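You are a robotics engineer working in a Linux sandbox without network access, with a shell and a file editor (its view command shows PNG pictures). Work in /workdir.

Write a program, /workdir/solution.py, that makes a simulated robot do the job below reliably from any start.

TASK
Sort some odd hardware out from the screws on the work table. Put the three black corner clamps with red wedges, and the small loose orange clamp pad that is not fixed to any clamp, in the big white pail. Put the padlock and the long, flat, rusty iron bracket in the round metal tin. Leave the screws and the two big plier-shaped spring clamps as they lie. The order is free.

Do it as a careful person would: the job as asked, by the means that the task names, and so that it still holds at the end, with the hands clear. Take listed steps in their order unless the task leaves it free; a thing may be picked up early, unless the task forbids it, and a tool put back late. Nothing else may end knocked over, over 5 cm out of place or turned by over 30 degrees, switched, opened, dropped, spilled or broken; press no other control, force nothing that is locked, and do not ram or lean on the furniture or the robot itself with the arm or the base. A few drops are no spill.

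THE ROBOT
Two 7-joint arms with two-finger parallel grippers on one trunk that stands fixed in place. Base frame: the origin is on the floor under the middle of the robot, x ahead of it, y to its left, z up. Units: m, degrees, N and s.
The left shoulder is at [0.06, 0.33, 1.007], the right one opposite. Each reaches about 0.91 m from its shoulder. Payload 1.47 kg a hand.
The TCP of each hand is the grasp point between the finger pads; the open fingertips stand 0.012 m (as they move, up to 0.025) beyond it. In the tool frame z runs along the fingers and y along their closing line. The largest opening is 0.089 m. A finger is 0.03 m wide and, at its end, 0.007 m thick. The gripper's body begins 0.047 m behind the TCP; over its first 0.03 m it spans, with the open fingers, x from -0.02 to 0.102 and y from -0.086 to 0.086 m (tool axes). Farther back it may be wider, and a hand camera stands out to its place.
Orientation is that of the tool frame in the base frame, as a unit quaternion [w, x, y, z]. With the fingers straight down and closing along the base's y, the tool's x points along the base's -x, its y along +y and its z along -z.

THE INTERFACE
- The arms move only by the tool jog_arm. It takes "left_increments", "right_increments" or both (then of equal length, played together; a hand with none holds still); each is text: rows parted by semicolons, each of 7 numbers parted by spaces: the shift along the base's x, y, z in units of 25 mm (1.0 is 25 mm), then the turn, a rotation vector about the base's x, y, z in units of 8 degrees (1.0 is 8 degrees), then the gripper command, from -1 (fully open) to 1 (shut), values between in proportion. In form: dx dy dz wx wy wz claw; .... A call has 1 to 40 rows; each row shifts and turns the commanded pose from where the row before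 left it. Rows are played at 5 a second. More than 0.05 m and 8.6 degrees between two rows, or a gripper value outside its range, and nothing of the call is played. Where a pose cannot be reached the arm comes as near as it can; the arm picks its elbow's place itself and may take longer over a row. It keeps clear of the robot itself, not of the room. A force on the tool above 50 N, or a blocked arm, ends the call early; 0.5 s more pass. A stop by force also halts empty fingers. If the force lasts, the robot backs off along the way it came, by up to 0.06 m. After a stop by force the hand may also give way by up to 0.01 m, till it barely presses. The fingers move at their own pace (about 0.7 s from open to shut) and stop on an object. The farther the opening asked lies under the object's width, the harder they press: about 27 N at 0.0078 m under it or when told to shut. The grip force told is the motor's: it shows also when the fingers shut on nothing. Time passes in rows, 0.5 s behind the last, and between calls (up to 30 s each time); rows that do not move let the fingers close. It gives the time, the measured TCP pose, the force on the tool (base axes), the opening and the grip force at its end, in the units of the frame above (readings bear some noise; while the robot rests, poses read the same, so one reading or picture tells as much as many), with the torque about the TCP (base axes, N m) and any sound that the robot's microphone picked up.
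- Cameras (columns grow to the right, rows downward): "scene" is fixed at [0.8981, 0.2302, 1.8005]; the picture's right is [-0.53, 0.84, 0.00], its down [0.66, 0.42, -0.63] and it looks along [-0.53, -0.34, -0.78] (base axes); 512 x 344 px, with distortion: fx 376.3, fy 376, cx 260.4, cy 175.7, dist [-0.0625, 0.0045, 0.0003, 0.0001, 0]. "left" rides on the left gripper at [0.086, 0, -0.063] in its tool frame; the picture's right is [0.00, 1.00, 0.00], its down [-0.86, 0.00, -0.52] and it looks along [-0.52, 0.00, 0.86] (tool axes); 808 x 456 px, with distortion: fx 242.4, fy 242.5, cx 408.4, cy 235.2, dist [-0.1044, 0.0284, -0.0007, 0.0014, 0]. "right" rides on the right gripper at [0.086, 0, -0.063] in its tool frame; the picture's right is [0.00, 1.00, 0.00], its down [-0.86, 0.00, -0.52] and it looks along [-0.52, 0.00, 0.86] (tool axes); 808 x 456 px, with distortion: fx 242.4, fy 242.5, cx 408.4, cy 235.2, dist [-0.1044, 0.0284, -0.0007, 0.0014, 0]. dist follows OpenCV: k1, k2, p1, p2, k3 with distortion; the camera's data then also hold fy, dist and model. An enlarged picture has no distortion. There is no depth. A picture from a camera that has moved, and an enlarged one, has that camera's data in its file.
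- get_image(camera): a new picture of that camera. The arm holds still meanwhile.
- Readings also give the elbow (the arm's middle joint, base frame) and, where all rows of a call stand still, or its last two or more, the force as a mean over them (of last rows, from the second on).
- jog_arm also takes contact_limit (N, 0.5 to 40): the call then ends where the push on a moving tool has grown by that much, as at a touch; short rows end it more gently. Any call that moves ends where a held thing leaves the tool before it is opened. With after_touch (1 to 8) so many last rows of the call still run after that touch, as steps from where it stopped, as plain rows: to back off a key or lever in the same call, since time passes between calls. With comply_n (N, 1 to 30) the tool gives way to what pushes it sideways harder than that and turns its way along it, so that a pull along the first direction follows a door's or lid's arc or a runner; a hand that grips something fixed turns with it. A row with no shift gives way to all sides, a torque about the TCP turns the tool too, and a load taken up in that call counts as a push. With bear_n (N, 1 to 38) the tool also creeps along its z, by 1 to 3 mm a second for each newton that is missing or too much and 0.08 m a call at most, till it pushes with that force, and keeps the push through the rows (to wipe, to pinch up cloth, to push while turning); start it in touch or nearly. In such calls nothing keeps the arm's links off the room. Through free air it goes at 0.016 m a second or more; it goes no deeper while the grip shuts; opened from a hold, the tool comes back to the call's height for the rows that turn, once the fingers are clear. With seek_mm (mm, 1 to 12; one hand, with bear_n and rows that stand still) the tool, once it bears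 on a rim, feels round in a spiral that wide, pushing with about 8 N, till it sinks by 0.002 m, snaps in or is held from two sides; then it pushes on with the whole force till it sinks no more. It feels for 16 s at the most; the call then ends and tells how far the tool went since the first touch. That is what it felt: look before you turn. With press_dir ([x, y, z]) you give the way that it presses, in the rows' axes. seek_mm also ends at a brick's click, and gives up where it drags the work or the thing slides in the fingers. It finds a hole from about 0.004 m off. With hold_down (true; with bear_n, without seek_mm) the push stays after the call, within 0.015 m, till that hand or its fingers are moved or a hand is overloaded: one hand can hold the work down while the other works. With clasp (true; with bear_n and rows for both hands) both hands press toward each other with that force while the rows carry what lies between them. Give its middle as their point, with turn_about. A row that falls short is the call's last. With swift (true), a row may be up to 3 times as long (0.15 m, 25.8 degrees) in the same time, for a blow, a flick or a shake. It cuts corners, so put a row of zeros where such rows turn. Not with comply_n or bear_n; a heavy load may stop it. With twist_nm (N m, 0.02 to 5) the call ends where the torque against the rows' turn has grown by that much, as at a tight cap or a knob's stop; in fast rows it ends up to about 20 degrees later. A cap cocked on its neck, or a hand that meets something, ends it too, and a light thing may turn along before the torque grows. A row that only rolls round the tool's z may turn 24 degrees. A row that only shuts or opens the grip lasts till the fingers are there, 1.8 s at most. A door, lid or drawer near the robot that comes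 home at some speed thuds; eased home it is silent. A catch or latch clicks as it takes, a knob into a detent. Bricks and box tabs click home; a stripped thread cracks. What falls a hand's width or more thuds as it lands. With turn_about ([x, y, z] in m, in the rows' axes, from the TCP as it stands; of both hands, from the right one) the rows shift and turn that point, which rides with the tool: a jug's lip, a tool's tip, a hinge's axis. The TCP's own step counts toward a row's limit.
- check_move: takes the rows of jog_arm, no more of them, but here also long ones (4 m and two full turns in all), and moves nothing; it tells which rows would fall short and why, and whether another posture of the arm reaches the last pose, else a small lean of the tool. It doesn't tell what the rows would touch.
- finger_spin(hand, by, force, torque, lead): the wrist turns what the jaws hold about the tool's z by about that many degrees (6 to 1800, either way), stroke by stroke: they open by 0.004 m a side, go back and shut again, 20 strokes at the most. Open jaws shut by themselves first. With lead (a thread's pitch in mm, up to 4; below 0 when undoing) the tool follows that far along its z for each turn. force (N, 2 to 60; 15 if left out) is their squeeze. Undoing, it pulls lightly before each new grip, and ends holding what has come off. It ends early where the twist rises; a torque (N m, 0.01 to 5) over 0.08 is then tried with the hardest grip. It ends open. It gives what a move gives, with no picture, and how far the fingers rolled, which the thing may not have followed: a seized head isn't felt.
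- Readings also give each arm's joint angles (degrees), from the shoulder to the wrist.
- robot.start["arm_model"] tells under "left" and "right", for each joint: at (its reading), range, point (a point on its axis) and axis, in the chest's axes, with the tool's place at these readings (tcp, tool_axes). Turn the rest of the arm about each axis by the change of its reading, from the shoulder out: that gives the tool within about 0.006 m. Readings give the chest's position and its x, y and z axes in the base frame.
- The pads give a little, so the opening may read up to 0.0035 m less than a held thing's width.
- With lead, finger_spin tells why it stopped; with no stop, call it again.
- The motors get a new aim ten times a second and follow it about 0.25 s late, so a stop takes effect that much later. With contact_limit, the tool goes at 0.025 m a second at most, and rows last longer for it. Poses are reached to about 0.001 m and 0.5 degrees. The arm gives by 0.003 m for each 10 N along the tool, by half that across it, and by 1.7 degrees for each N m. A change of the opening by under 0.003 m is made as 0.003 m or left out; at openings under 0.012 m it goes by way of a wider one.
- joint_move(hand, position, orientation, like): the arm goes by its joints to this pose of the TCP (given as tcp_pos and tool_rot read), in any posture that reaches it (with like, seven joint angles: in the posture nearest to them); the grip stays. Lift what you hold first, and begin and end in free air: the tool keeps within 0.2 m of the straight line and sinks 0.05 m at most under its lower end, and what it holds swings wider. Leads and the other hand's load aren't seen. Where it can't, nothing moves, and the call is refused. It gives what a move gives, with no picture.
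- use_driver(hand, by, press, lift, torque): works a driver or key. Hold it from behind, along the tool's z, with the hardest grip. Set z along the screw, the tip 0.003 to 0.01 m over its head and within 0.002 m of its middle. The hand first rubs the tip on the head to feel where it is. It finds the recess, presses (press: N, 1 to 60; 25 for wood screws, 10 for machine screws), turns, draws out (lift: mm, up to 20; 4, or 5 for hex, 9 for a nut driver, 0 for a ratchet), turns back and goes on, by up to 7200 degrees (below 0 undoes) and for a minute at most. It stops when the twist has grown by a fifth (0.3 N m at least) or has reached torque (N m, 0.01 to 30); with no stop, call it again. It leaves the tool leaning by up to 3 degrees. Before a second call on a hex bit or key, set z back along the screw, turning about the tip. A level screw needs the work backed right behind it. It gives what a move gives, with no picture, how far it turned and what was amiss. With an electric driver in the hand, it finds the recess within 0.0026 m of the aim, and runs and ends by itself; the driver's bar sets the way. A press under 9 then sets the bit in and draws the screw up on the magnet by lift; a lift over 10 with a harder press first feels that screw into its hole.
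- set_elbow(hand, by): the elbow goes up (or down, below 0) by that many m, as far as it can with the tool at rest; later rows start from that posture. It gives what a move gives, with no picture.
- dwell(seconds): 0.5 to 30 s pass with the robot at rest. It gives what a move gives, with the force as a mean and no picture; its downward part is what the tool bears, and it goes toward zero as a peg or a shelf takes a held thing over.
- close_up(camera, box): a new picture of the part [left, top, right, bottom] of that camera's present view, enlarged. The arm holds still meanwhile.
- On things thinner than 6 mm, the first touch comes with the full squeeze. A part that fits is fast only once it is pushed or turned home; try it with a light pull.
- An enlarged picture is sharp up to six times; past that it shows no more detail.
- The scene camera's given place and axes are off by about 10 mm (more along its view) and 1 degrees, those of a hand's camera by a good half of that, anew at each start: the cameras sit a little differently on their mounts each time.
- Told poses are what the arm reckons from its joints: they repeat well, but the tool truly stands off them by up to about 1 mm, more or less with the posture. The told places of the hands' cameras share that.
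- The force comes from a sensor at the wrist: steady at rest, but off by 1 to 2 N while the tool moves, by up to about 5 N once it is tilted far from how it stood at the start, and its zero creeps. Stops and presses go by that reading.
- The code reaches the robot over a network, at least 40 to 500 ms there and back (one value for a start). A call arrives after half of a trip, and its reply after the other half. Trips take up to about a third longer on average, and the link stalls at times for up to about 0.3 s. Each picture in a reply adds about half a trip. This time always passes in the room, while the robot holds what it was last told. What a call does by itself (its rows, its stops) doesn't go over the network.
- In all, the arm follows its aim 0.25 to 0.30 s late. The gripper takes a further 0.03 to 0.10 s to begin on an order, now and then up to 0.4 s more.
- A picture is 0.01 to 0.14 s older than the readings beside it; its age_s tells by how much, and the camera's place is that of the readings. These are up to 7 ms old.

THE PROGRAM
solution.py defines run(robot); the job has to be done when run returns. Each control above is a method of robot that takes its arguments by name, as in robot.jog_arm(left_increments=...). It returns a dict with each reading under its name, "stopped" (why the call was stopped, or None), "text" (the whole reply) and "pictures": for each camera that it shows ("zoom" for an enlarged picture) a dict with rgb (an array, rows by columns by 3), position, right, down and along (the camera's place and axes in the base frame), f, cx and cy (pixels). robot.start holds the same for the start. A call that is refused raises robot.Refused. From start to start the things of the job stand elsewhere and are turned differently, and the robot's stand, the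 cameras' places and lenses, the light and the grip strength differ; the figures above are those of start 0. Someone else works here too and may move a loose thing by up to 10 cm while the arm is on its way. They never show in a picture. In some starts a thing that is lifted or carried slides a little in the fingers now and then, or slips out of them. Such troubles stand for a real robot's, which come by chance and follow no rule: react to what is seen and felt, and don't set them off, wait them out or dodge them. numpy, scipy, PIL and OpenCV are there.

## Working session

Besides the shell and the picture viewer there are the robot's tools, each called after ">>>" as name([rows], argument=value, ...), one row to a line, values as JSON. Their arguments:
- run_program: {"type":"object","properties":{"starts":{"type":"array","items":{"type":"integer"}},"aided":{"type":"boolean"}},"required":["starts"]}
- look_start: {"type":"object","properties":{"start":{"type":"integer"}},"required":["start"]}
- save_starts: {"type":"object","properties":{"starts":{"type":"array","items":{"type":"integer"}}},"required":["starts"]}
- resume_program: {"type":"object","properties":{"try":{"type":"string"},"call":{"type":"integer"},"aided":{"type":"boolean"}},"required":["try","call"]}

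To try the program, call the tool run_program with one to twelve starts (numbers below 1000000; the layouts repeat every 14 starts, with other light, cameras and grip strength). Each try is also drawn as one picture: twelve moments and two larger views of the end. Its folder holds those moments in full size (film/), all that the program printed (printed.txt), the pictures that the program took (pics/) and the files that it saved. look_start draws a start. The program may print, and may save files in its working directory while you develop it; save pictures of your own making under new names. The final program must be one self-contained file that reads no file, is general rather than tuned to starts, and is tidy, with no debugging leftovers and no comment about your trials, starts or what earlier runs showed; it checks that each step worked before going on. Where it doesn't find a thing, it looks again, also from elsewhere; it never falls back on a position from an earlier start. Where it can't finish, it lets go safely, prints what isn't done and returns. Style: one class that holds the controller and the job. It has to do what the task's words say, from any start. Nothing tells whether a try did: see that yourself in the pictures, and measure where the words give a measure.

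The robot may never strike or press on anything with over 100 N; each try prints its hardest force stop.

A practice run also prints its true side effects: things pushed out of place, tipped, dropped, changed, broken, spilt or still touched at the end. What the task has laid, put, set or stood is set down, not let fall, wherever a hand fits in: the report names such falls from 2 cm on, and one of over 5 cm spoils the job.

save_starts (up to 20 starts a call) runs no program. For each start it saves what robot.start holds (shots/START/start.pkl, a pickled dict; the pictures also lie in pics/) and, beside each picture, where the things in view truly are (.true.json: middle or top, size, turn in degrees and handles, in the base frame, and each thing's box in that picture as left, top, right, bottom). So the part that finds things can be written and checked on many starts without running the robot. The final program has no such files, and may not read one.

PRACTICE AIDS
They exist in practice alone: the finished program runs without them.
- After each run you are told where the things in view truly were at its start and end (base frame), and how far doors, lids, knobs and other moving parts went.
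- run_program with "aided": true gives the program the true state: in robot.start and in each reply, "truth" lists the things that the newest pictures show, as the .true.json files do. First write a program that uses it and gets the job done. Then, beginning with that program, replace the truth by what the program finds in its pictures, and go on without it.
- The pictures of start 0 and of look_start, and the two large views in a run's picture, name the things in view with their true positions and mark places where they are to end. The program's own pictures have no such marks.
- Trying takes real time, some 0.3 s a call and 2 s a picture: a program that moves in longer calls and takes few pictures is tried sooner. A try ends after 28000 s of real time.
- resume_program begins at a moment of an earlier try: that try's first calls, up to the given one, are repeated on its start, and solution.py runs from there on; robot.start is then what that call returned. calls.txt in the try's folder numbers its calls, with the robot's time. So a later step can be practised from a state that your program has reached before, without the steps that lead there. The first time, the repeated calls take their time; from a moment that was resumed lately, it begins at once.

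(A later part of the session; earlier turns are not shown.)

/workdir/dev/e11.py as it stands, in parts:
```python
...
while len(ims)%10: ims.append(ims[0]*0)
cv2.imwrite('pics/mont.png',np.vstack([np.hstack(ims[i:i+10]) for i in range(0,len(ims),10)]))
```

>>> run_program(starts=[112,113,114,115])

```text
start 112: the program ran to its end; ended at 364 s after 162 calls; force stops 0; side effects: none; picture: runs/034_start112/film.png
truly, at the start (base frame, m): padlock middle [0.694, -0.325, 0.809], turned -35.0 degrees; sorting tin middle [0.467, -0.17, 0.829], turned -90.0 degrees; corner clamp middle [0.627, -0.195, 0.817], turned 178.0 degrees; white pail middle [0.482, 0.14, 0.9], turned -90.0 degrees; corner clamp middle [0.644, -0.138, 0.817], turned 108.0 degrees; corner clamp middle [0.694, -0.109, 0.817], turned -60.0 degrees; orange clamp pad middle [0.45, -0.335, 0.807], turned -92.0 degrees; rusty iron bracket middle [0.513, -0.029, 0.806], turned -168.0 degrees; tuck tab middle [0.468, 0.26, 0.884], turned to 70.0 degrees (shut 5.0, open 100.0)
truly, at the end (base frame, m): padlock middle [0.466, -0.169, 0.812], turned -14.0 degrees; sorting tin middle [0.466, -0.174, 0.829], turned -91.0 degrees; corner clamp middle [0.463, 0.154, 0.821], turned 23.0 degrees; white pail middle [0.481, 0.141, 0.9], turned -88.0 degrees; corner clamp middle [0.48, 0.175, 0.873], turned -66.0 degrees; corner clamp middle [0.478, 0.11, 0.834], turned 157.0 degrees; orange clamp pad middle [0.494, 0.092, 0.81], turned 102.0 degrees; rusty iron bracket middle [0.461, -0.168, 0.844], turned -27.0 degrees; clamp handle middle [0.542, -0.271, 0.81], turned to -0.0 degrees (shut 0.0, open 46.0); spring clamp middle [0.544, -0.11, 0.81], turned 102.0 degrees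; spring clamp middle [0.57, -0.239, 0.811], turned -41.0 degrees; clamp handle middle [0.585, -0.102, 0.81], turned to -0.0 degrees (shut 0.0, open 46.0); handwritten cutting list middle [0.589, -0.326, 0.802], its own corners [[0.538, -0.273, 0.814], [0.532, -0.373, 0.814], [0.667, -0.38, 0.799], [0.672, -0.28, 0.8]], 91% lying open; stained paper scrap middle [0.641, -0.246, 0.801], its own corners [[0.635, -0.215, 0.801], [0.611, -0.258, 0.8], [0.646, -0.278, 0.8], [0.67, -0.234, 0.8]], 100% lying open; shelf peg middle [0.644, -0.043, 0.805], turned -140.0 degrees; 50 mm yellow wall plug middle [0.627, -0.013, 0.804], turned -138.0 degrees
truly, parts that move: tuck tab turns from 5 (shut) to 100 (open) degrees: 70 at the start, 68 to 70 on the way, 70 at the end; tuck tab turns from 5 (shut) to 100 (open) degrees: 68 at the start, 68 to 68 on the way, 68 at the end; tuck tab turns from 5 (shut) to 100 (open) degrees: 72 at the start, 72 to 72 on the way, 72 at the end; green door curtain turns from -1 (shut) to 80 (open) degrees: 0.7 at the start, 0.7 to 0.7 on the way, 0.7 at the end; clamp handle turns from 0 (shut) to 46 (open) degrees: -0 at the start, -0 to -0 on the way, -0 at the end; red clamp wedge slides from 0 (shut) to 20 (open) mm: -0 at the start, -0 to -0 on the way, -0 at the end; clamp handle turns from 0 (shut) to 46 (open) degrees: -0 at the start, -0 to -0 on the way, -0 at the end; tuck tab turns from 5 (shut) to 100 (open) degrees: 70 at the start, 70 to 70 on the way, 70 at the end
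all sorted

start 113: the program ran to its end; ended at 383 s after 163 calls; force stops 0; side effects: none; picture: runs/034_start113/film.png
truly, at the start (base frame, m): padlock middle [0.698, -0.299, 0.809], turned -142.0 degrees; sorting tin middle [0.467, -0.17, 0.829], turned -90.0 degrees; corner clamp middle [0.627, -0.195, 0.817], turned 178.0 degrees; white pail middle [0.482, 0.14, 0.9], turned -90.0 degrees; corner clamp middle [0.644, -0.138, 0.817], turned 108.0 degrees; corner clamp middle [0.694, -0.109, 0.817], turned -60.0 degrees; orange clamp pad middle [0.448, -0.323, 0.807], turned -105.0 degrees; rusty iron bracket middle [0.46, -0.016, 0.806], turned -176.0 degrees; side flap middle [0.557, 0.245, 0.872], turned to 112.0 degrees (shut 0.0, open 200.0); tuck tab middle [0.468, 0.26, 0.884], turned to 70.0 degrees (shut 5.0, open 100.0); small carton lid middle [0.494, 0.271, 0.87], turned to 158.0 degrees (shut 0.0, open 200.0); bagged 30 mm crystal button middle [0.582, 0.079, 0.804], turned -90.0 degrees; small clear bag middle [0.583, 0.08, 0.802]; 30 mm crystal button middle [0.591, 0.126, 0.806], turned -96.0 degrees; 30 mm crystal button middle [0.623, 0.089, 0.804], turned -93.0 degrees; green plastic end cover middle [0.627, 0.031, 0.806], turned -125.0 degrees
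truly, at the end (base frame, m): padlock middle [0.464, -0.171, 0.812], turned -124.0 degrees; sorting tin middle [0.465, -0.171, 0.829], turned -90.0 degrees; corner clamp middle [0.509, 0.117, 0.876], turned -99.0 degrees; white pail middle [0.48, 0.134, 0.9], turned -90.0 degrees; corner clamp middle [0.458, 0.141, 0.828], turned -83.0 degrees; corner clamp middle [0.506, 0.149, 0.821], turned -55.0 degrees; orange clamp pad middle [0.468, 0.184, 0.811], turned 65.0 degrees; rusty iron bracket middle [0.461, -0.165, 0.843], turned -39.0 degrees; clamp handle middle [0.542, -0.27, 0.81], turned to -0.0 degrees (shut 0.0, open 46.0); spring clamp middle [0.544, -0.11, 0.81], turned 102.0 degrees; spring clamp middle [0.57, -0.239, 0.811], turned -41.0 degrees; clamp handle middle [0.585, -0.101, 0.81], turned to -0.0 degrees (shut 0.0, open 46.0); handwritten cutting list middle [0.59, -0.326, 0.802], its own corners [[0.538, -0.273, 0.814], [0.533, -0.373, 0.814], [0.667, -0.38, 0.799], [0.673, -0.281, 0.8]], 91% lying open; stained paper scrap middle [0.641, -0.246, 0.801], its own corners [[0.635, -0.214, 0.801], [0.611, -0.258, 0.8], [0.646, -0.278, 0.8], [0.67, -0.234, 0.8]], 100% lying open; red clamp wedge middle [0.511, 0.116, 0.887], slid to -0.0 (shut 0.0, open 0.02); shelf peg middle [0.644, -0.043, 0.805], turned -140.0 degrees
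truly, parts that move: side flap turns from 0 (shut) to 200 (open) degrees: 112 at the start, 112 to 112 on the way, 112 at the end; tuck tab turns from 5 (shut) to 100 (open) degrees: 70 at the start, 68 to 70 on the way, 70 at the end; small carton lid turns from 0 (shut) to 200 (open) degrees: 158 at the start, 158 to 158 on the way, 158 at the end; tuck tab turns from 5 (shut) to 100 (open) degrees: 68 at the start, 68 to 68 on the way, 68 at the end; tuck tab turns from 5 (shut) to 100 (open) degrees: 72 at the start, 72 to 72 on the way, 72 at the end; green door curtain turns from -1 (shut) to 80 (open) degrees: 0.7 at the start, 0.7 to 0.7 on the way, 0.7 at the end; clamp handle turns from 0 (shut) to 46 (open) degrees: -0 at the start, -0 to -0 on the way, -0 at the end; red clamp wedge slides from 0 (shut) to 20 (open) mm: -0 at the start, -0 to -0 on the way, -0 at the end
all sorted

start 114: the program ran to its end; ended at 328 s after 161 calls; force stops 0; side effects: none; picture: runs/034_start114/film.png
truly, at the start (base frame, m): padlock middle [0.643, -0.304, 0.808], turned 54.0 degrees; sorting tin middle [0.417, -0.17, 0.829], turned -90.0 degrees; corner clamp middle [0.577, -0.195, 0.817], turned 178.0 degrees; white pail middle [0.432, 0.14, 0.9], turned -90.0 degrees; corner clamp middle [0.594, -0.138, 0.817], turned 108.0 degrees; corner clamp middle [0.644, -0.109, 0.817], turned -60.0 degrees; orange clamp pad middle [0.426, -0.305, 0.807], turned 143.0 degrees; rusty iron bracket middle [0.463, -0.029, 0.806], turned -168.0 degrees; tuck tab middle [0.418, 0.26, 0.884], turned to 70.0 degrees (shut 5.0, open 100.0); side flap middle [0.507, 0.245, 0.872], turned to 112.0 degrees (shut 0.0, open 200.0); small carton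 lid middle [0.444, 0.271, 0.87], turned to 158.0 degrees (shut 0.0, open 200.0); bagged 30 mm crystal button middle [0.532, 0.079, 0.804], turned -90.0 degrees; small clear bag middle [0.533, 0.079, 0.802]; 30 mm crystal button middle [0.541, 0.126, 0.806], turned -96.0 degrees; green plastic end cover middle [0.577, 0.03, 0.806], turned -125.0 degrees; 30 mm crystal button middle [0.573, 0.089, 0.804], turned -93.0 degrees
truly, at the end (base frame, m): padlock middle [0.41, -0.17, 0.812], turned 73.0 degrees; sorting tin middle [0.417, -0.17, 0.829], turned -90.0 degrees; corner clamp middle [0.462, 0.162, 0.878], turned -142.0 degrees; white pail middle [0.429, 0.141, 0.9], turned -89.0 degrees; corner clamp middle [0.413, 0.127, 0.826], turned -21.0 degrees; corner clamp middle [0.427, 0.167, 0.83], turned -3.0 degrees; orange clamp pad middle [0.468, 0.111, 0.811], turned -33.0 degrees; rusty iron bracket middle [0.412, -0.164, 0.846], turned -26.0 degrees; clamp handle middle [0.492, -0.271, 0.81], turned to -0.0 degrees (shut 0.0, open 46.0); spring clamp middle [0.494, -0.11, 0.81], turned 102.0 degrees; spring clamp middle [0.52, -0.239, 0.811], turned -41.0 degrees; clamp handle middle [0.535, -0.102, 0.81], turned to -0.0 degrees (shut 0.0, open 46.0); handwritten cutting list middle [0.54, -0.326, 0.802], its own corners [[0.488, -0.273, 0.814], [0.482, -0.373, 0.814], [0.617, -0.38, 0.799], [0.623, -0.281, 0.8]], 91% lying open; stained paper scrap middle [0.591, -0.246, 0.801], its own corners [[0.585, -0.215, 0.801], [0.561, -0.258, 0.8], [0.596, -0.278, 0.8], [0.62, -0.234, 0.8]], 100% lying open; shelf peg middle [0.594, -0.043, 0.805], turned -140.0 degrees; 50 mm yellow wall plug middle [0.577, -0.013, 0.804], turned -138.0 degrees
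truly, parts that move: tuck tab turns from 5 (shut) to 100 (open) degrees: 70 at the start, 70 to 70 on the way, 70 at the end; side flap turns from 0 (shut) to 200 (open) degrees: 112 at the start, 112 to 112 on the way, 112 at the end; small carton lid turns from 0 (shut) to 200 (open) degrees: 158 at the start, 158 to 158 on the way, 158 at the end; tuck tab turns from 5 (shut) to 100 (open) degrees: 68 at the start, 68 to 68 on the way, 68 at the end; tuck tab turns from 5 (shut) to 100 (open) degrees: 72 at the start, 72 to 72 on the way, 72 at the end; tuck tab turns from 5 (shut) to 100 (open) degrees: 30 at the start, 30 to 30 on the way, 30 at the end; wide carton lid turns from 0 (shut) to 200 (open) degrees: 163 at the start, 163 to 163 on the way, 163 at the end; red clamp wedge slides from 0 (shut) to 20 (open) mm: -0 at the start, -0 to -0 on the way, -0 at the end
all sorted

start 115: the program ran to its end; ended at 343 s after 160 calls; force stops 0; side effects: none; picture: runs/034_start115/film.png
truly, at the start (base frame, m): padlock middle [0.686, -0.288, 0.809], turned -128.0 degrees; sorting tin middle [0.467, -0.17, 0.829], turned -90.0 degrees; corner clamp middle [0.627, -0.195, 0.817], turned 178.0 degrees; white pail middle [0.482, 0.14, 0.9], turned -90.0 degrees; corner clamp middle [0.644, -0.138, 0.817], turned 108.0 degrees; corner clamp middle [0.694, -0.109, 0.817], turned -60.0 degrees; orange clamp pad middle [0.439, -0.073, 0.807], turned 48.0 degrees; rusty iron bracket middle [0.513, -0.029, 0.806], turned -168.0 degrees; tuck tab middle [0.468, 0.26, 0.884], turned to 70.0 degrees (shut 5.0, open 100.0); side flap middle [0.557, 0.245, 0.872], turned to 112.0 degrees (shut 0.0, open 200.0); small carton lid middle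 [0.494, 0.271, 0.87], turned to 158.0 degrees (shut 0.0, open 200.0); bagged 30 mm crystal button middle [0.582, 0.079, 0.804], turned -90.0 degrees; small clear bag middle [0.583, 0.079, 0.802]; 30 mm crystal button middle [0.591, 0.126, 0.806], turned -96.0 degrees; 30 mm crystal button middle [0.623, 0.089, 0.804], turned -93.0 degrees; green plastic end cover middle [0.627, 0.03, 0.806], turned -125.0 degrees
truly, at the end (base frame, m): padlock middle [0.466, -0.171, 0.812], turned -113.0 degrees; sorting tin middle [0.467, -0.17, 0.829], turned -90.0 degrees; corner clamp middle [0.458, 0.136, 0.821], turned 153.0 degrees; white pail middle [0.48, 0.139, 0.9], turned -89.0 degrees; corner clamp middle [0.476, 0.118, 0.852], turned 88.0 degrees; corner clamp middle [0.505, 0.154, 0.826], turned 120.0 degrees; orange clamp pad middle [0.476, 0.155, 0.81], turned 123.0 degrees; rusty iron bracket middle [0.463, -0.165, 0.842], turned -27.0 degrees; clamp handle middle [0.542, -0.271, 0.81], turned to -0.0 degrees (shut 0.0, open 46.0); spring clamp middle [0.544, -0.11, 0.81], turned 102.0 degrees; spring clamp middle [0.57, -0.239, 0.811], turned -41.0 degrees; clamp handle middle [0.585, -0.102, 0.81], turned to -0.0 degrees (shut 0.0, open 46.0); handwritten cutting list middle [0.59, -0.326, 0.802], its own corners [[0.538, -0.273, 0.814], [0.532, -0.373, 0.814], [0.667, -0.38, 0.799], [0.673, -0.281, 0.8]], 91% lying open; stained paper scrap middle [0.641, -0.246, 0.801], its own corners [[0.635, -0.215, 0.801], [0.611, -0.258, 0.8], [0.646, -0.278, 0.8], [0.67, -0.234, 0.8]], 100% lying open; shelf peg middle [0.644, -0.043, 0.805], turned -140.0 degrees; red clamp wedge middle [0.479, 0.127, 0.858], slid to -0.0 (shut 0.0, open 0.02)
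truly, parts that move: tuck tab turns from 5 (shut) to 100 (open) degrees: 70 at the start, 68 to 70 on the way, 70 at the end; side flap turns from 0 (shut) to 200 (open) degrees: 112 at the start, 112 to 112 on the way, 112 at the end; small carton lid turns from 0 (shut) to 200 (open) degrees: 158 at the start, 158 to 158 on the way, 158 at the end; tuck tab turns from 5 (shut) to 100 (open) degrees: 68 at the start, 68 to 68 on the way, 68 at the end; tuck tab turns from 5 (shut) to 100 (open) degrees: 72 at the start, 72 to 72 on the way, 72 at the end; green door curtain turns from -1 (shut) to 80 (open) degrees: 0.7 at the start, 0.7 to 0.7 on the way, 0.7 at the end; clamp handle turns from 0 (shut) to 46 (open) degrees: -0 at the start, -0 to -0 on the way, -0 at the end; red clamp wedge slides from 0 (shut) to 20 (open) mm: -0 at the start, -0 to -0 on the way, -0 at the end
all sorted
```

>>> run_program(starts=[116,117,118,119])

```text
start 116: the program ran to its end; ended at 330 s after 161 calls; force stops 0; side effects: none; picture: runs/035_start116/film.png
truly, at the start (base frame, m): padlock middle [0.678, -0.352, 0.809], turned 39.0 degrees; sorting tin middle [0.467, -0.22, 0.829], turned -90.0 degrees; corner clamp middle [0.627, -0.245, 0.817], turned 178.0 degrees; white pail middle [0.482, 0.09, 0.9], turned -90.0 degrees; corner clamp middle [0.644, -0.188, 0.817], turned 108.0 degrees; corner clamp middle [0.694, -0.159, 0.817], turned -60.0 degrees; orange clamp pad middle [0.445, -0.359, 0.807], turned -80.0 degrees; rusty iron bracket middle [0.466, -0.047, 0.806], turned 8.0 degrees; tuck tab middle [0.468, 0.21, 0.884], turned to 70.0 degrees (shut 5.0, open 100.0); small carton lid middle [0.494, 0.221, 0.87], turned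 to 158.0 degrees (shut 0.0, open 200.0); side flap middle [0.434, 0.273, 0.865], turned to 72.0 degrees (shut 0.0, open 200.0)
truly, at the end (base frame, m): padlock middle [0.456, -0.222, 0.812], turned 48.0 degrees; sorting tin middle [0.466, -0.222, 0.829], turned -90.0 degrees; corner clamp middle [0.457, 0.093, 0.834], turned 172.0 degrees; white pail middle [0.484, 0.091, 0.9], turned -90.0 degrees; corner clamp middle [0.522, 0.09, 0.877], turned 149.0 degrees; corner clamp middle [0.497, 0.105, 0.83], turned 81.0 degrees; orange clamp pad middle [0.511, 0.057, 0.81], turned 138.0 degrees; rusty iron bracket middle [0.46, -0.221, 0.841], turned 32.0 degrees; clamp handle middle [0.542, -0.321, 0.81], turned to -0.0 degrees (shut 0.0, open 46.0); spring clamp middle [0.544, -0.16, 0.81], turned 102.0 degrees; spring clamp middle [0.57, -0.289, 0.811], turned -41.0 degrees; clamp handle middle [0.585, -0.152, 0.81], turned to -0.0 degrees (shut 0.0, open 46.0); handwritten cutting list middle [0.589, -0.376, 0.802], its own corners [[0.538, -0.323, 0.814], [0.532, -0.423, 0.814], [0.667, -0.431, 0.799], [0.673, -0.331, 0.8]], 91% lying open; stained paper scrap middle [0.641, -0.296, 0.801], its own corners [[0.635, -0.265, 0.801], [0.611, -0.308, 0.8], [0.646, -0.328, 0.8], [0.67, -0.284, 0.8]], 100% lying open; shelf peg middle [0.644, -0.093, 0.805], turned -140.0 degrees; 50 mm yellow wall plug middle [0.627, -0.063, 0.804], turned -138.0 degrees
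truly, parts that move: tuck tab turns from 5 (shut) to 100 (open) degrees: 70 at the start, 68 to 70 on the way, 70 at the end; small carton lid turns from 0 (shut) to 200 (open) degrees: 158 at the start, 158 to 158 on the way, 158 at the end; side flap turns from 0 (shut) to 200 (open) degrees: 72 at the start, 72 to 112 on the way, 112 at the end; green door curtain turns from -1 (shut) to 80 (open) degrees: 0.7 at the start, 0.7 to 0.7 on the way, 0.7 at the end; clamp handle turns from 0 (shut) to 46 (open) degrees: -0 at the start, -0 to -0 on the way, -0 at the end; red clamp wedge slides from 0 (shut) to 20 (open) mm: -0 at the start, -0 to -0 on the way, -0 at the end; clamp handle turns from 0 (shut) to 46 (open) degrees: -0 at the start, -0 to -0 on the way, -0 at the end; tuck tab turns from 5 (shut) to 100 (open) degrees: 70 at the start, 70 to 70 on the way, 70 at the end
all sorted

start 117: the program ran to its end; ended at 367 s after 164 calls; force stops 0; side effects: none; picture: runs/035_start117/film.png
truly, at the start (base frame, m): padlock middle [0.636, -0.238, 0.809], turned -128.0 degrees; sorting tin middle [0.417, -0.12, 0.829], turned -90.0 degrees; corner clamp middle [0.577, -0.145, 0.817], turned 178.0 degrees; white pail middle [0.432, 0.19, 0.9], turned -90.0 degrees; corner clamp middle [0.594, -0.088, 0.817], turned 108.0 degrees; corner clamp middle [0.644, -0.059, 0.817], turned -60.0 degrees; orange clamp pad middle [0.408, -0.051, 0.807], turned -105.0 degrees; rusty iron bracket middle [0.484, 0.034, 0.806], turned -175.0 degrees
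truly, at the end (base frame, m): padlock middle [0.415, -0.122, 0.812], turned -110.0 degrees; sorting tin middle [0.417, -0.121, 0.829], turned -90.0 degrees; corner clamp middle [0.427, 0.157, 0.842], turned -161.0 degrees; white pail middle [0.433, 0.188, 0.9], turned -91.0 degrees; corner clamp middle [0.464, 0.204, 0.871], turned -137.0 degrees; corner clamp middle [0.432, 0.215, 0.826], turned 175.0 degrees; rusty iron bracket middle [0.41, -0.117, 0.843], turned -32.0 degrees; clamp handle middle [0.492, -0.221, 0.81], turned to -0.0 degrees (shut 0.0, open 46.0); spring clamp middle [0.52, -0.189, 0.811], turned -41.0 degrees; spring clamp middle [0.494, -0.06, 0.81], turned 102.0 degrees; clamp handle middle [0.535, -0.052, 0.81], turned to -0.0 degrees (shut 0.0, open 46.0); handwritten cutting list middle [0.54, -0.276, 0.802], its own corners [[0.488, -0.223, 0.814], [0.482, -0.323, 0.814], [0.617, -0.33, 0.799], [0.623, -0.231, 0.8]], 91% lying open; stained paper scrap middle [0.591, -0.196, 0.801], its own corners [[0.585, -0.165, 0.801], [0.561, -0.208, 0.8], [0.596, -0.228, 0.8], [0.62, -0.184, 0.8]], 100% lying open; red clamp wedge middle [0.428, 0.154, 0.853], slid to -0.0 (shut 0.0, open 0.02); shelf peg middle [0.594, 0.007, 0.805], turned -140.0 degrees; tied bag of sawdust middle [0.658, -0.158, 0.819]
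truly, parts that move: tuck tab turns from 5 (shut) to 100 (open) degrees: 72 at the start, 72 to 72 on the way, 72 at the end; tuck tab turns from 5 (shut) to 100 (open) degrees: 68 at the start, 68 to 68 on the way, 68 at the end; tuck tab turns from 5 (shut) to 100 (open) degrees: 30 at the start, 30 to 30 on the way, 30 at the end; paint-stained carton lid turns from 0 (shut) to 200 (open) degrees: 150 at the start, 150 to 150 on the way, 150 at the end; clamp handle turns from 0 (shut) to 46 (open) degrees: -0 at the start, -0 to -0 on the way, -0 at the end; red clamp wedge slides from 0 (shut) to 20 (open) mm: -0 at the start, -0 to -0 on the way, -0 at the end; clamp handle turns from 0 (shut) to 46 (open) degrees: -0 at the start, -0 to -0 on the way, -0 at the end; clamp handle turns from 0 (shut) to 46 (open) degrees: -0 at the start, -0 to -0 on the way, -0 at the end
all sorted

start 118: the program ran to its end; ended at 406 s after 185 calls; force stops 0; side effects: none; picture: runs/035_start118/film.png
truly, at the start (base frame, m): padlock middle [0.637, -0.247, 0.809], turned -107.0 degrees; sorting tin middle [0.417, -0.12, 0.829], turned -90.0 degrees; corner clamp middle [0.577, -0.145, 0.817], turned 178.0 degrees; white pail middle [0.432, 0.19, 0.9], turned -90.0 degrees; corner clamp middle [0.594, -0.088, 0.817], turned 108.0 degrees; corner clamp middle [0.644, -0.059, 0.817], turned -60.0 degrees; orange clamp pad middle [0.399, -0.257, 0.807], turned 85.0 degrees; rusty iron bracket middle [0.463, 0.021, 0.806], turned -168.0 degrees; tuck tab middle [0.418, 0.31, 0.884], turned to 70.0 degrees (shut 5.0, open 100.0); side flap middle [0.507, 0.295, 0.872], turned to 112.0 degrees (shut 0.0, open 200.0); small carton lid middle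 [0.444, 0.321, 0.87], turned to 158.0 degrees (shut 0.0, open 200.0); bagged 30 mm crystal button middle [0.532, 0.129, 0.804], turned -90.0 degrees
truly, at the end (base frame, m): padlock middle [0.414, -0.12, 0.812], turned -87.0 degrees; sorting tin middle [0.413, -0.122, 0.829], turned -91.0 degrees; corner clamp middle [0.409, 0.19, 0.821], turned 78.0 degrees; white pail middle [0.434, 0.19, 0.9], turned -90.0 degrees; corner clamp middle [0.457, 0.192, 0.834], turned -110.0 degrees; corner clamp middle [0.404, 0.199, 0.873], turned 43.0 degrees; orange clamp pad middle [0.449, 0.221, 0.81], turned -98.0 degrees; rusty iron bracket middle [0.409, -0.116, 0.842], turned -28.0 degrees; clamp handle middle [0.492, -0.221, 0.81], turned to -0.0 degrees (shut 0.0, open 46.0); spring clamp middle [0.52, -0.189, 0.811], turned -41.0 degrees; spring clamp middle [0.494, -0.06, 0.81], turned 102.0 degrees; clamp handle middle [0.535, -0.052, 0.81], turned to -0.0 degrees (shut 0.0, open 46.0); handwritten cutting list middle [0.54, -0.276, 0.802], its own corners [[0.488, -0.223, 0.814], [0.483, -0.323, 0.814], [0.617, -0.33, 0.799], [0.623, -0.231, 0.8]], 91% lying open; stained paper scrap middle [0.591, -0.196, 0.801], its own corners [[0.585, -0.165, 0.801], [0.561, -0.208, 0.8], [0.596, -0.228, 0.8], [0.62, -0.184, 0.8]], 100% lying open; shelf peg middle [0.594, 0.007, 0.805], turned -140.0 degrees; tied bag of sawdust middle [0.658, -0.167, 0.819]
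truly, parts that move: tuck tab turns from 5 (shut) to 100 (open) degrees: 70 at the start, 70 to 70 on the way, 70 at the end; side flap turns from 0 (shut) to 200 (open) degrees: 112 at the start, 112 to 112 on the way, 112 at the end; small carton lid turns from 0 (shut) to 200 (open) degrees: 158 at the start, 158 to 158 on the way, 158 at the end; tuck tab turns from 5 (shut) to 100 (open) degrees: 72 at the start, 72 to 72 on the way, 72 at the end; tuck tab turns from 5 (shut) to 100 (open) degrees: 68 at the start, 68 to 68 on the way, 68 at the end; tuck tab turns from 5 (shut) to 100 (open) degrees: 30 at the start, 30 to 30 on the way, 30 at the end; paint-stained carton lid turns from 0 (shut) to 200 (open) degrees: 150 at the start, 150 to 150 on the way, 150 at the end; clamp handle turns from 0 (shut) to 46 (open) degrees: -0 at the start, -0 to -0 on the way, -0 at the end
iron bracket: the fingers did not close on it as planned
all sorted

start 119: the program ran to its end; ended at 382 s after 162 calls; force stops 0; side effects: none; picture: runs/035_start119/film.png
truly, at the start (base frame, m): padlock middle [0.702, -0.364, 0.808], turned 178.0 degrees; sorting tin middle [0.467, -0.22, 0.829], turned -90.0 degrees; corner clamp middle [0.627, -0.245, 0.817], turned 178.0 degrees; white pail middle [0.482, 0.09, 0.9], turned -90.0 degrees; corner clamp middle [0.644, -0.188, 0.817], turned 108.0 degrees; corner clamp middle [0.694, -0.159, 0.817], turned -60.0 degrees; orange clamp pad middle [0.451, -0.351, 0.807], turned -100.0 degrees; rusty iron bracket middle [0.513, -0.079, 0.806], turned -168.0 degrees; tuck tab middle [0.468, 0.21, 0.884], turned to 70.0 degrees (shut 5.0, open 100.0); side flap middle [0.557, 0.195, 0.872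], turned to 112.0 degrees (shut 0.0, open 200.0); small carton lid middle [0.494, 0.221, 0.87], turned to 158.0 degrees (shut 0.0, open 200.0); side flap middle [0.434, 0.273, 0.865], turned to 72.0 degrees (shut 0.0, open 200.0); side flap middle [0.516, 0.291, 0.866], turned to 152.0 degrees (shut 0.0, open 200.0); bagged 30 mm crystal button middle [0.582, 0.029, 0.804], turned -90.0 degrees; 30 mm crystal button middle [0.591, 0.076, 0.806], turned -96.0 degrees; small clear bag middle [0.583, 0.029, 0.802]
truly, at the end (base frame, m): padlock middle [0.468, -0.224, 0.812], turned -166.0 degrees; sorting tin middle [0.467, -0.22, 0.829], turned -90.0 degrees; corner clamp middle [0.47, 0.056, 0.844], turned 126.0 degrees; white pail middle [0.477, 0.085, 0.9], turned -89.0 degrees; corner clamp middle [0.457, 0.1, 0.834], turned -59.0 degrees; corner clamp middle [0.505, 0.096, 0.821], turned 106.0 degrees; orange clamp pad middle [0.526, 0.096, 0.81], turned 104.0 degrees; rusty iron bracket middle [0.462, -0.214, 0.844], turned -25.0 degrees; clamp handle middle [0.542, -0.321, 0.81], turned to -0.0 degrees (shut 0.0, open 46.0); spring clamp middle [0.544, -0.16, 0.81], turned 102.0 degrees; spring clamp middle [0.57, -0.289, 0.811], turned -41.0 degrees; clamp handle middle [0.585, -0.152, 0.81], turned to -0.0 degrees (shut 0.0, open 46.0); handwritten cutting list middle [0.59, -0.376, 0.802], its own corners [[0.538, -0.323, 0.814], [0.532, -0.423, 0.814], [0.667, -0.43, 0.799], [0.673, -0.331, 0.8]], 91% lying open; stained paper scrap middle [0.641, -0.296, 0.801], its own corners [[0.635, -0.265, 0.801], [0.611, -0.308, 0.8], [0.646, -0.328, 0.8], [0.67, -0.284, 0.8]], 100% lying open; red clamp wedge middle [0.466, 0.058, 0.854], slid to -0.0 (shut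 0.0, open 0.02); shelf peg middle [0.644, -0.093, 0.805], turned -140.0 degrees
truly, parts that move: tuck tab turns from 5 (shut) to 100 (open) degrees: 70 at the start, 68 to 70 on the way, 70 at the end; side flap turns from 0 (shut) to 200 (open) degrees: 112 at the start, 112 to 112 on the way, 112 at the end; small carton lid turns from 0 (shut) to 200 (open) degrees: 158 at the start, 158 to 158 on the way, 158 at the end; side flap turns from 0 (shut) to 200 (open) degrees: 72 at the start, 72 to 72 on the way, 72 at the end; side flap turns from 0 (shut) to 200 (open) degrees: 152 at the start, 152 to 152 on the way, 152 at the end; green door curtain turns from -1 (shut) to 80 (open) degrees: 0.7 at the start, 0.7 to 0.7 on the way, 0.7 at the end; clamp handle turns from 0 (shut) to 46 (open) degrees: -0 at the start, -0 to -0 on the way, -0 at the end; red clamp wedge slides from 0 (shut) to 20 (open) mm: -0 at the start, -0 to -0 on the way, -0 at the end
all sorted
```

```bash
cd /workdir; python3 - <<'E'
import cv2,glob,os,numpy as np
def Z(r): return sorted(glob.glob(f'runs/035_start{r}/pics/*_zoom.png'))
def T(f,t):
    im=cv2.resize(cv2.imread(f),(320,180),interpolation=cv2.INTER_AREA); cv2.putText(im,t+' '+os.path.basename(f)[:3],(3,14),0,0.5,(0,255,255),2); return im
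a=Z(117); b=Z(118)
r1=np.hstack([T(a[i],'117') for i in (12,18,24,30)])
r2=np.hstack([T(b[i],'118') for i in (39,40,43,-1)])
f=sorted(glob.glob('runs/035_start116/film/*.png')); A,B=cv2.imread(f[0]),cv2.imread(f[-1]); h,w=A.shape[:2]; print(A.shape,len(b))
c=lambda im:cv2.resize(im[int(h*.6):,int(w*.6):],(426,286))
r3=np.hstack([c(A),c(B),c(cv2.absdiff(A,B)*3),np.zeros((286,2,3),'u1')])
cv2.imwrite('pics/mont.png',np.vstack([r1,r2,r3]))
E
```

```text
(400, 640, 3) 50
```

View /workdir/pics/mont.png

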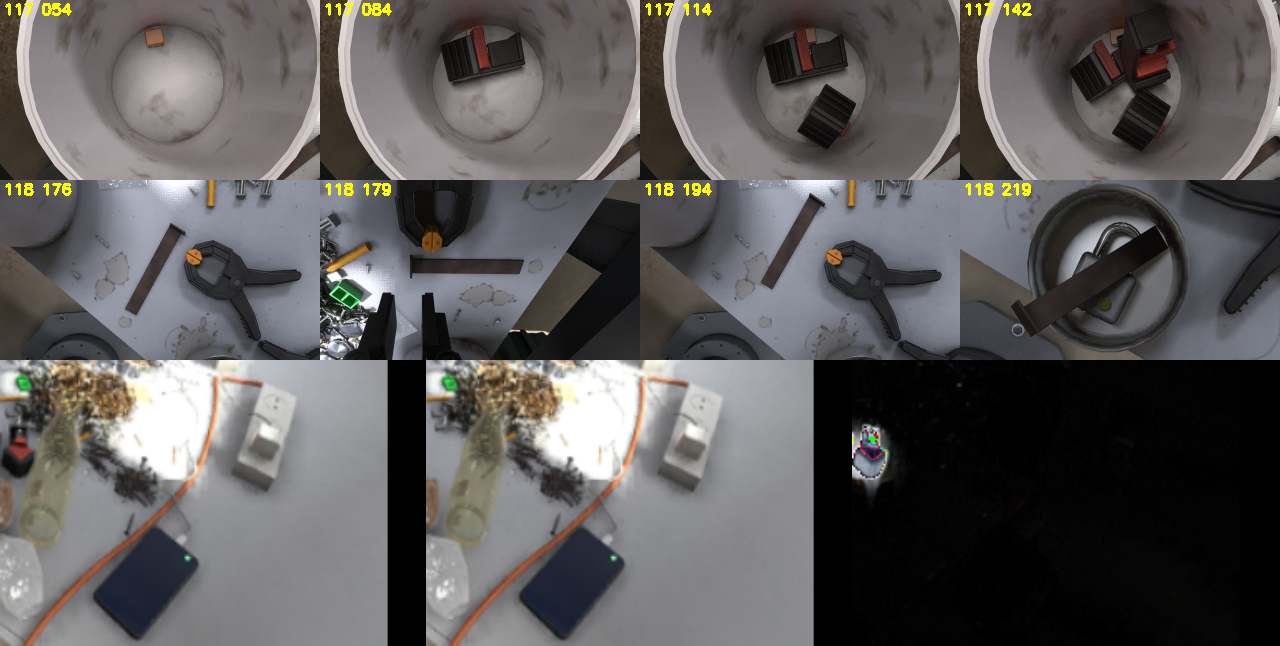

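```bash
cd /workdir; python3 - <<'E'
import cv2,glob,os,numpy as np
f=sorted(glob.glob('runs/035_start116/film/*.png')); A,B=cv2.imread(f[0]),cv2.imread(f[-1])
cv2.imwrite('pics/mont.png',np.hstack([A,B]))
E
```

```text
(no output)
```

View /workdir/pics/mont.png

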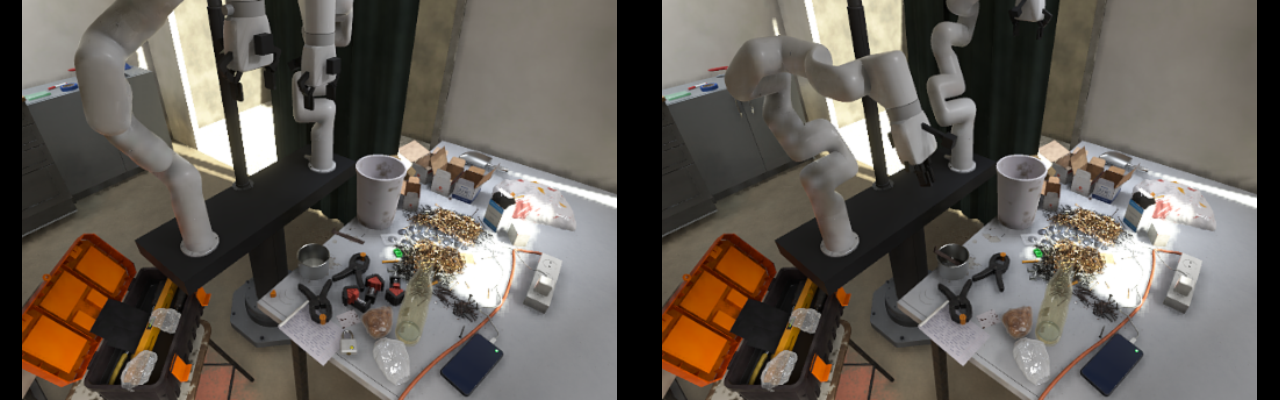

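```bash
cd /workdir; python3 - <<'E'
import cv2,glob,numpy as np
f=sorted(glob.glob('runs/035_start116/film/*.png')); A,B=(cv2.imread(x)[135:215,405:500].astype(int) for x in (f[0],f[-1]))
d=np.abs(A-B).max(-1); print('cartons: largest change',d.max(),'pixels over 25:',(d>25).sum(),'of',d.size)
E
cmp solution.py dev/sol.py && cmp solution.py runs/035_start119/solution.py && echo "final file = tested file"
grep -n -E "open\(|pickle|truth|import " solution.py; grep -n -i -E "#.*(start [0-9]|trial|run [0-9]|earlier|debug|TODO)" solution.py; wc -l solution.py
```

```text
cartons: largest change 71 pixels over 25: 18 of 7600
final file = tested file
8:from itertools import islice, product
9:from types import SimpleNamespace
11:import cv2
12:import numpy as np
13:from scipy import ndimage
14:from scipy.optimize import least_squares
15:from scipy.spatial import ConvexHull, cKDTree
16:from scipy.spatial.transform import Rotation
1108 solution.py
```

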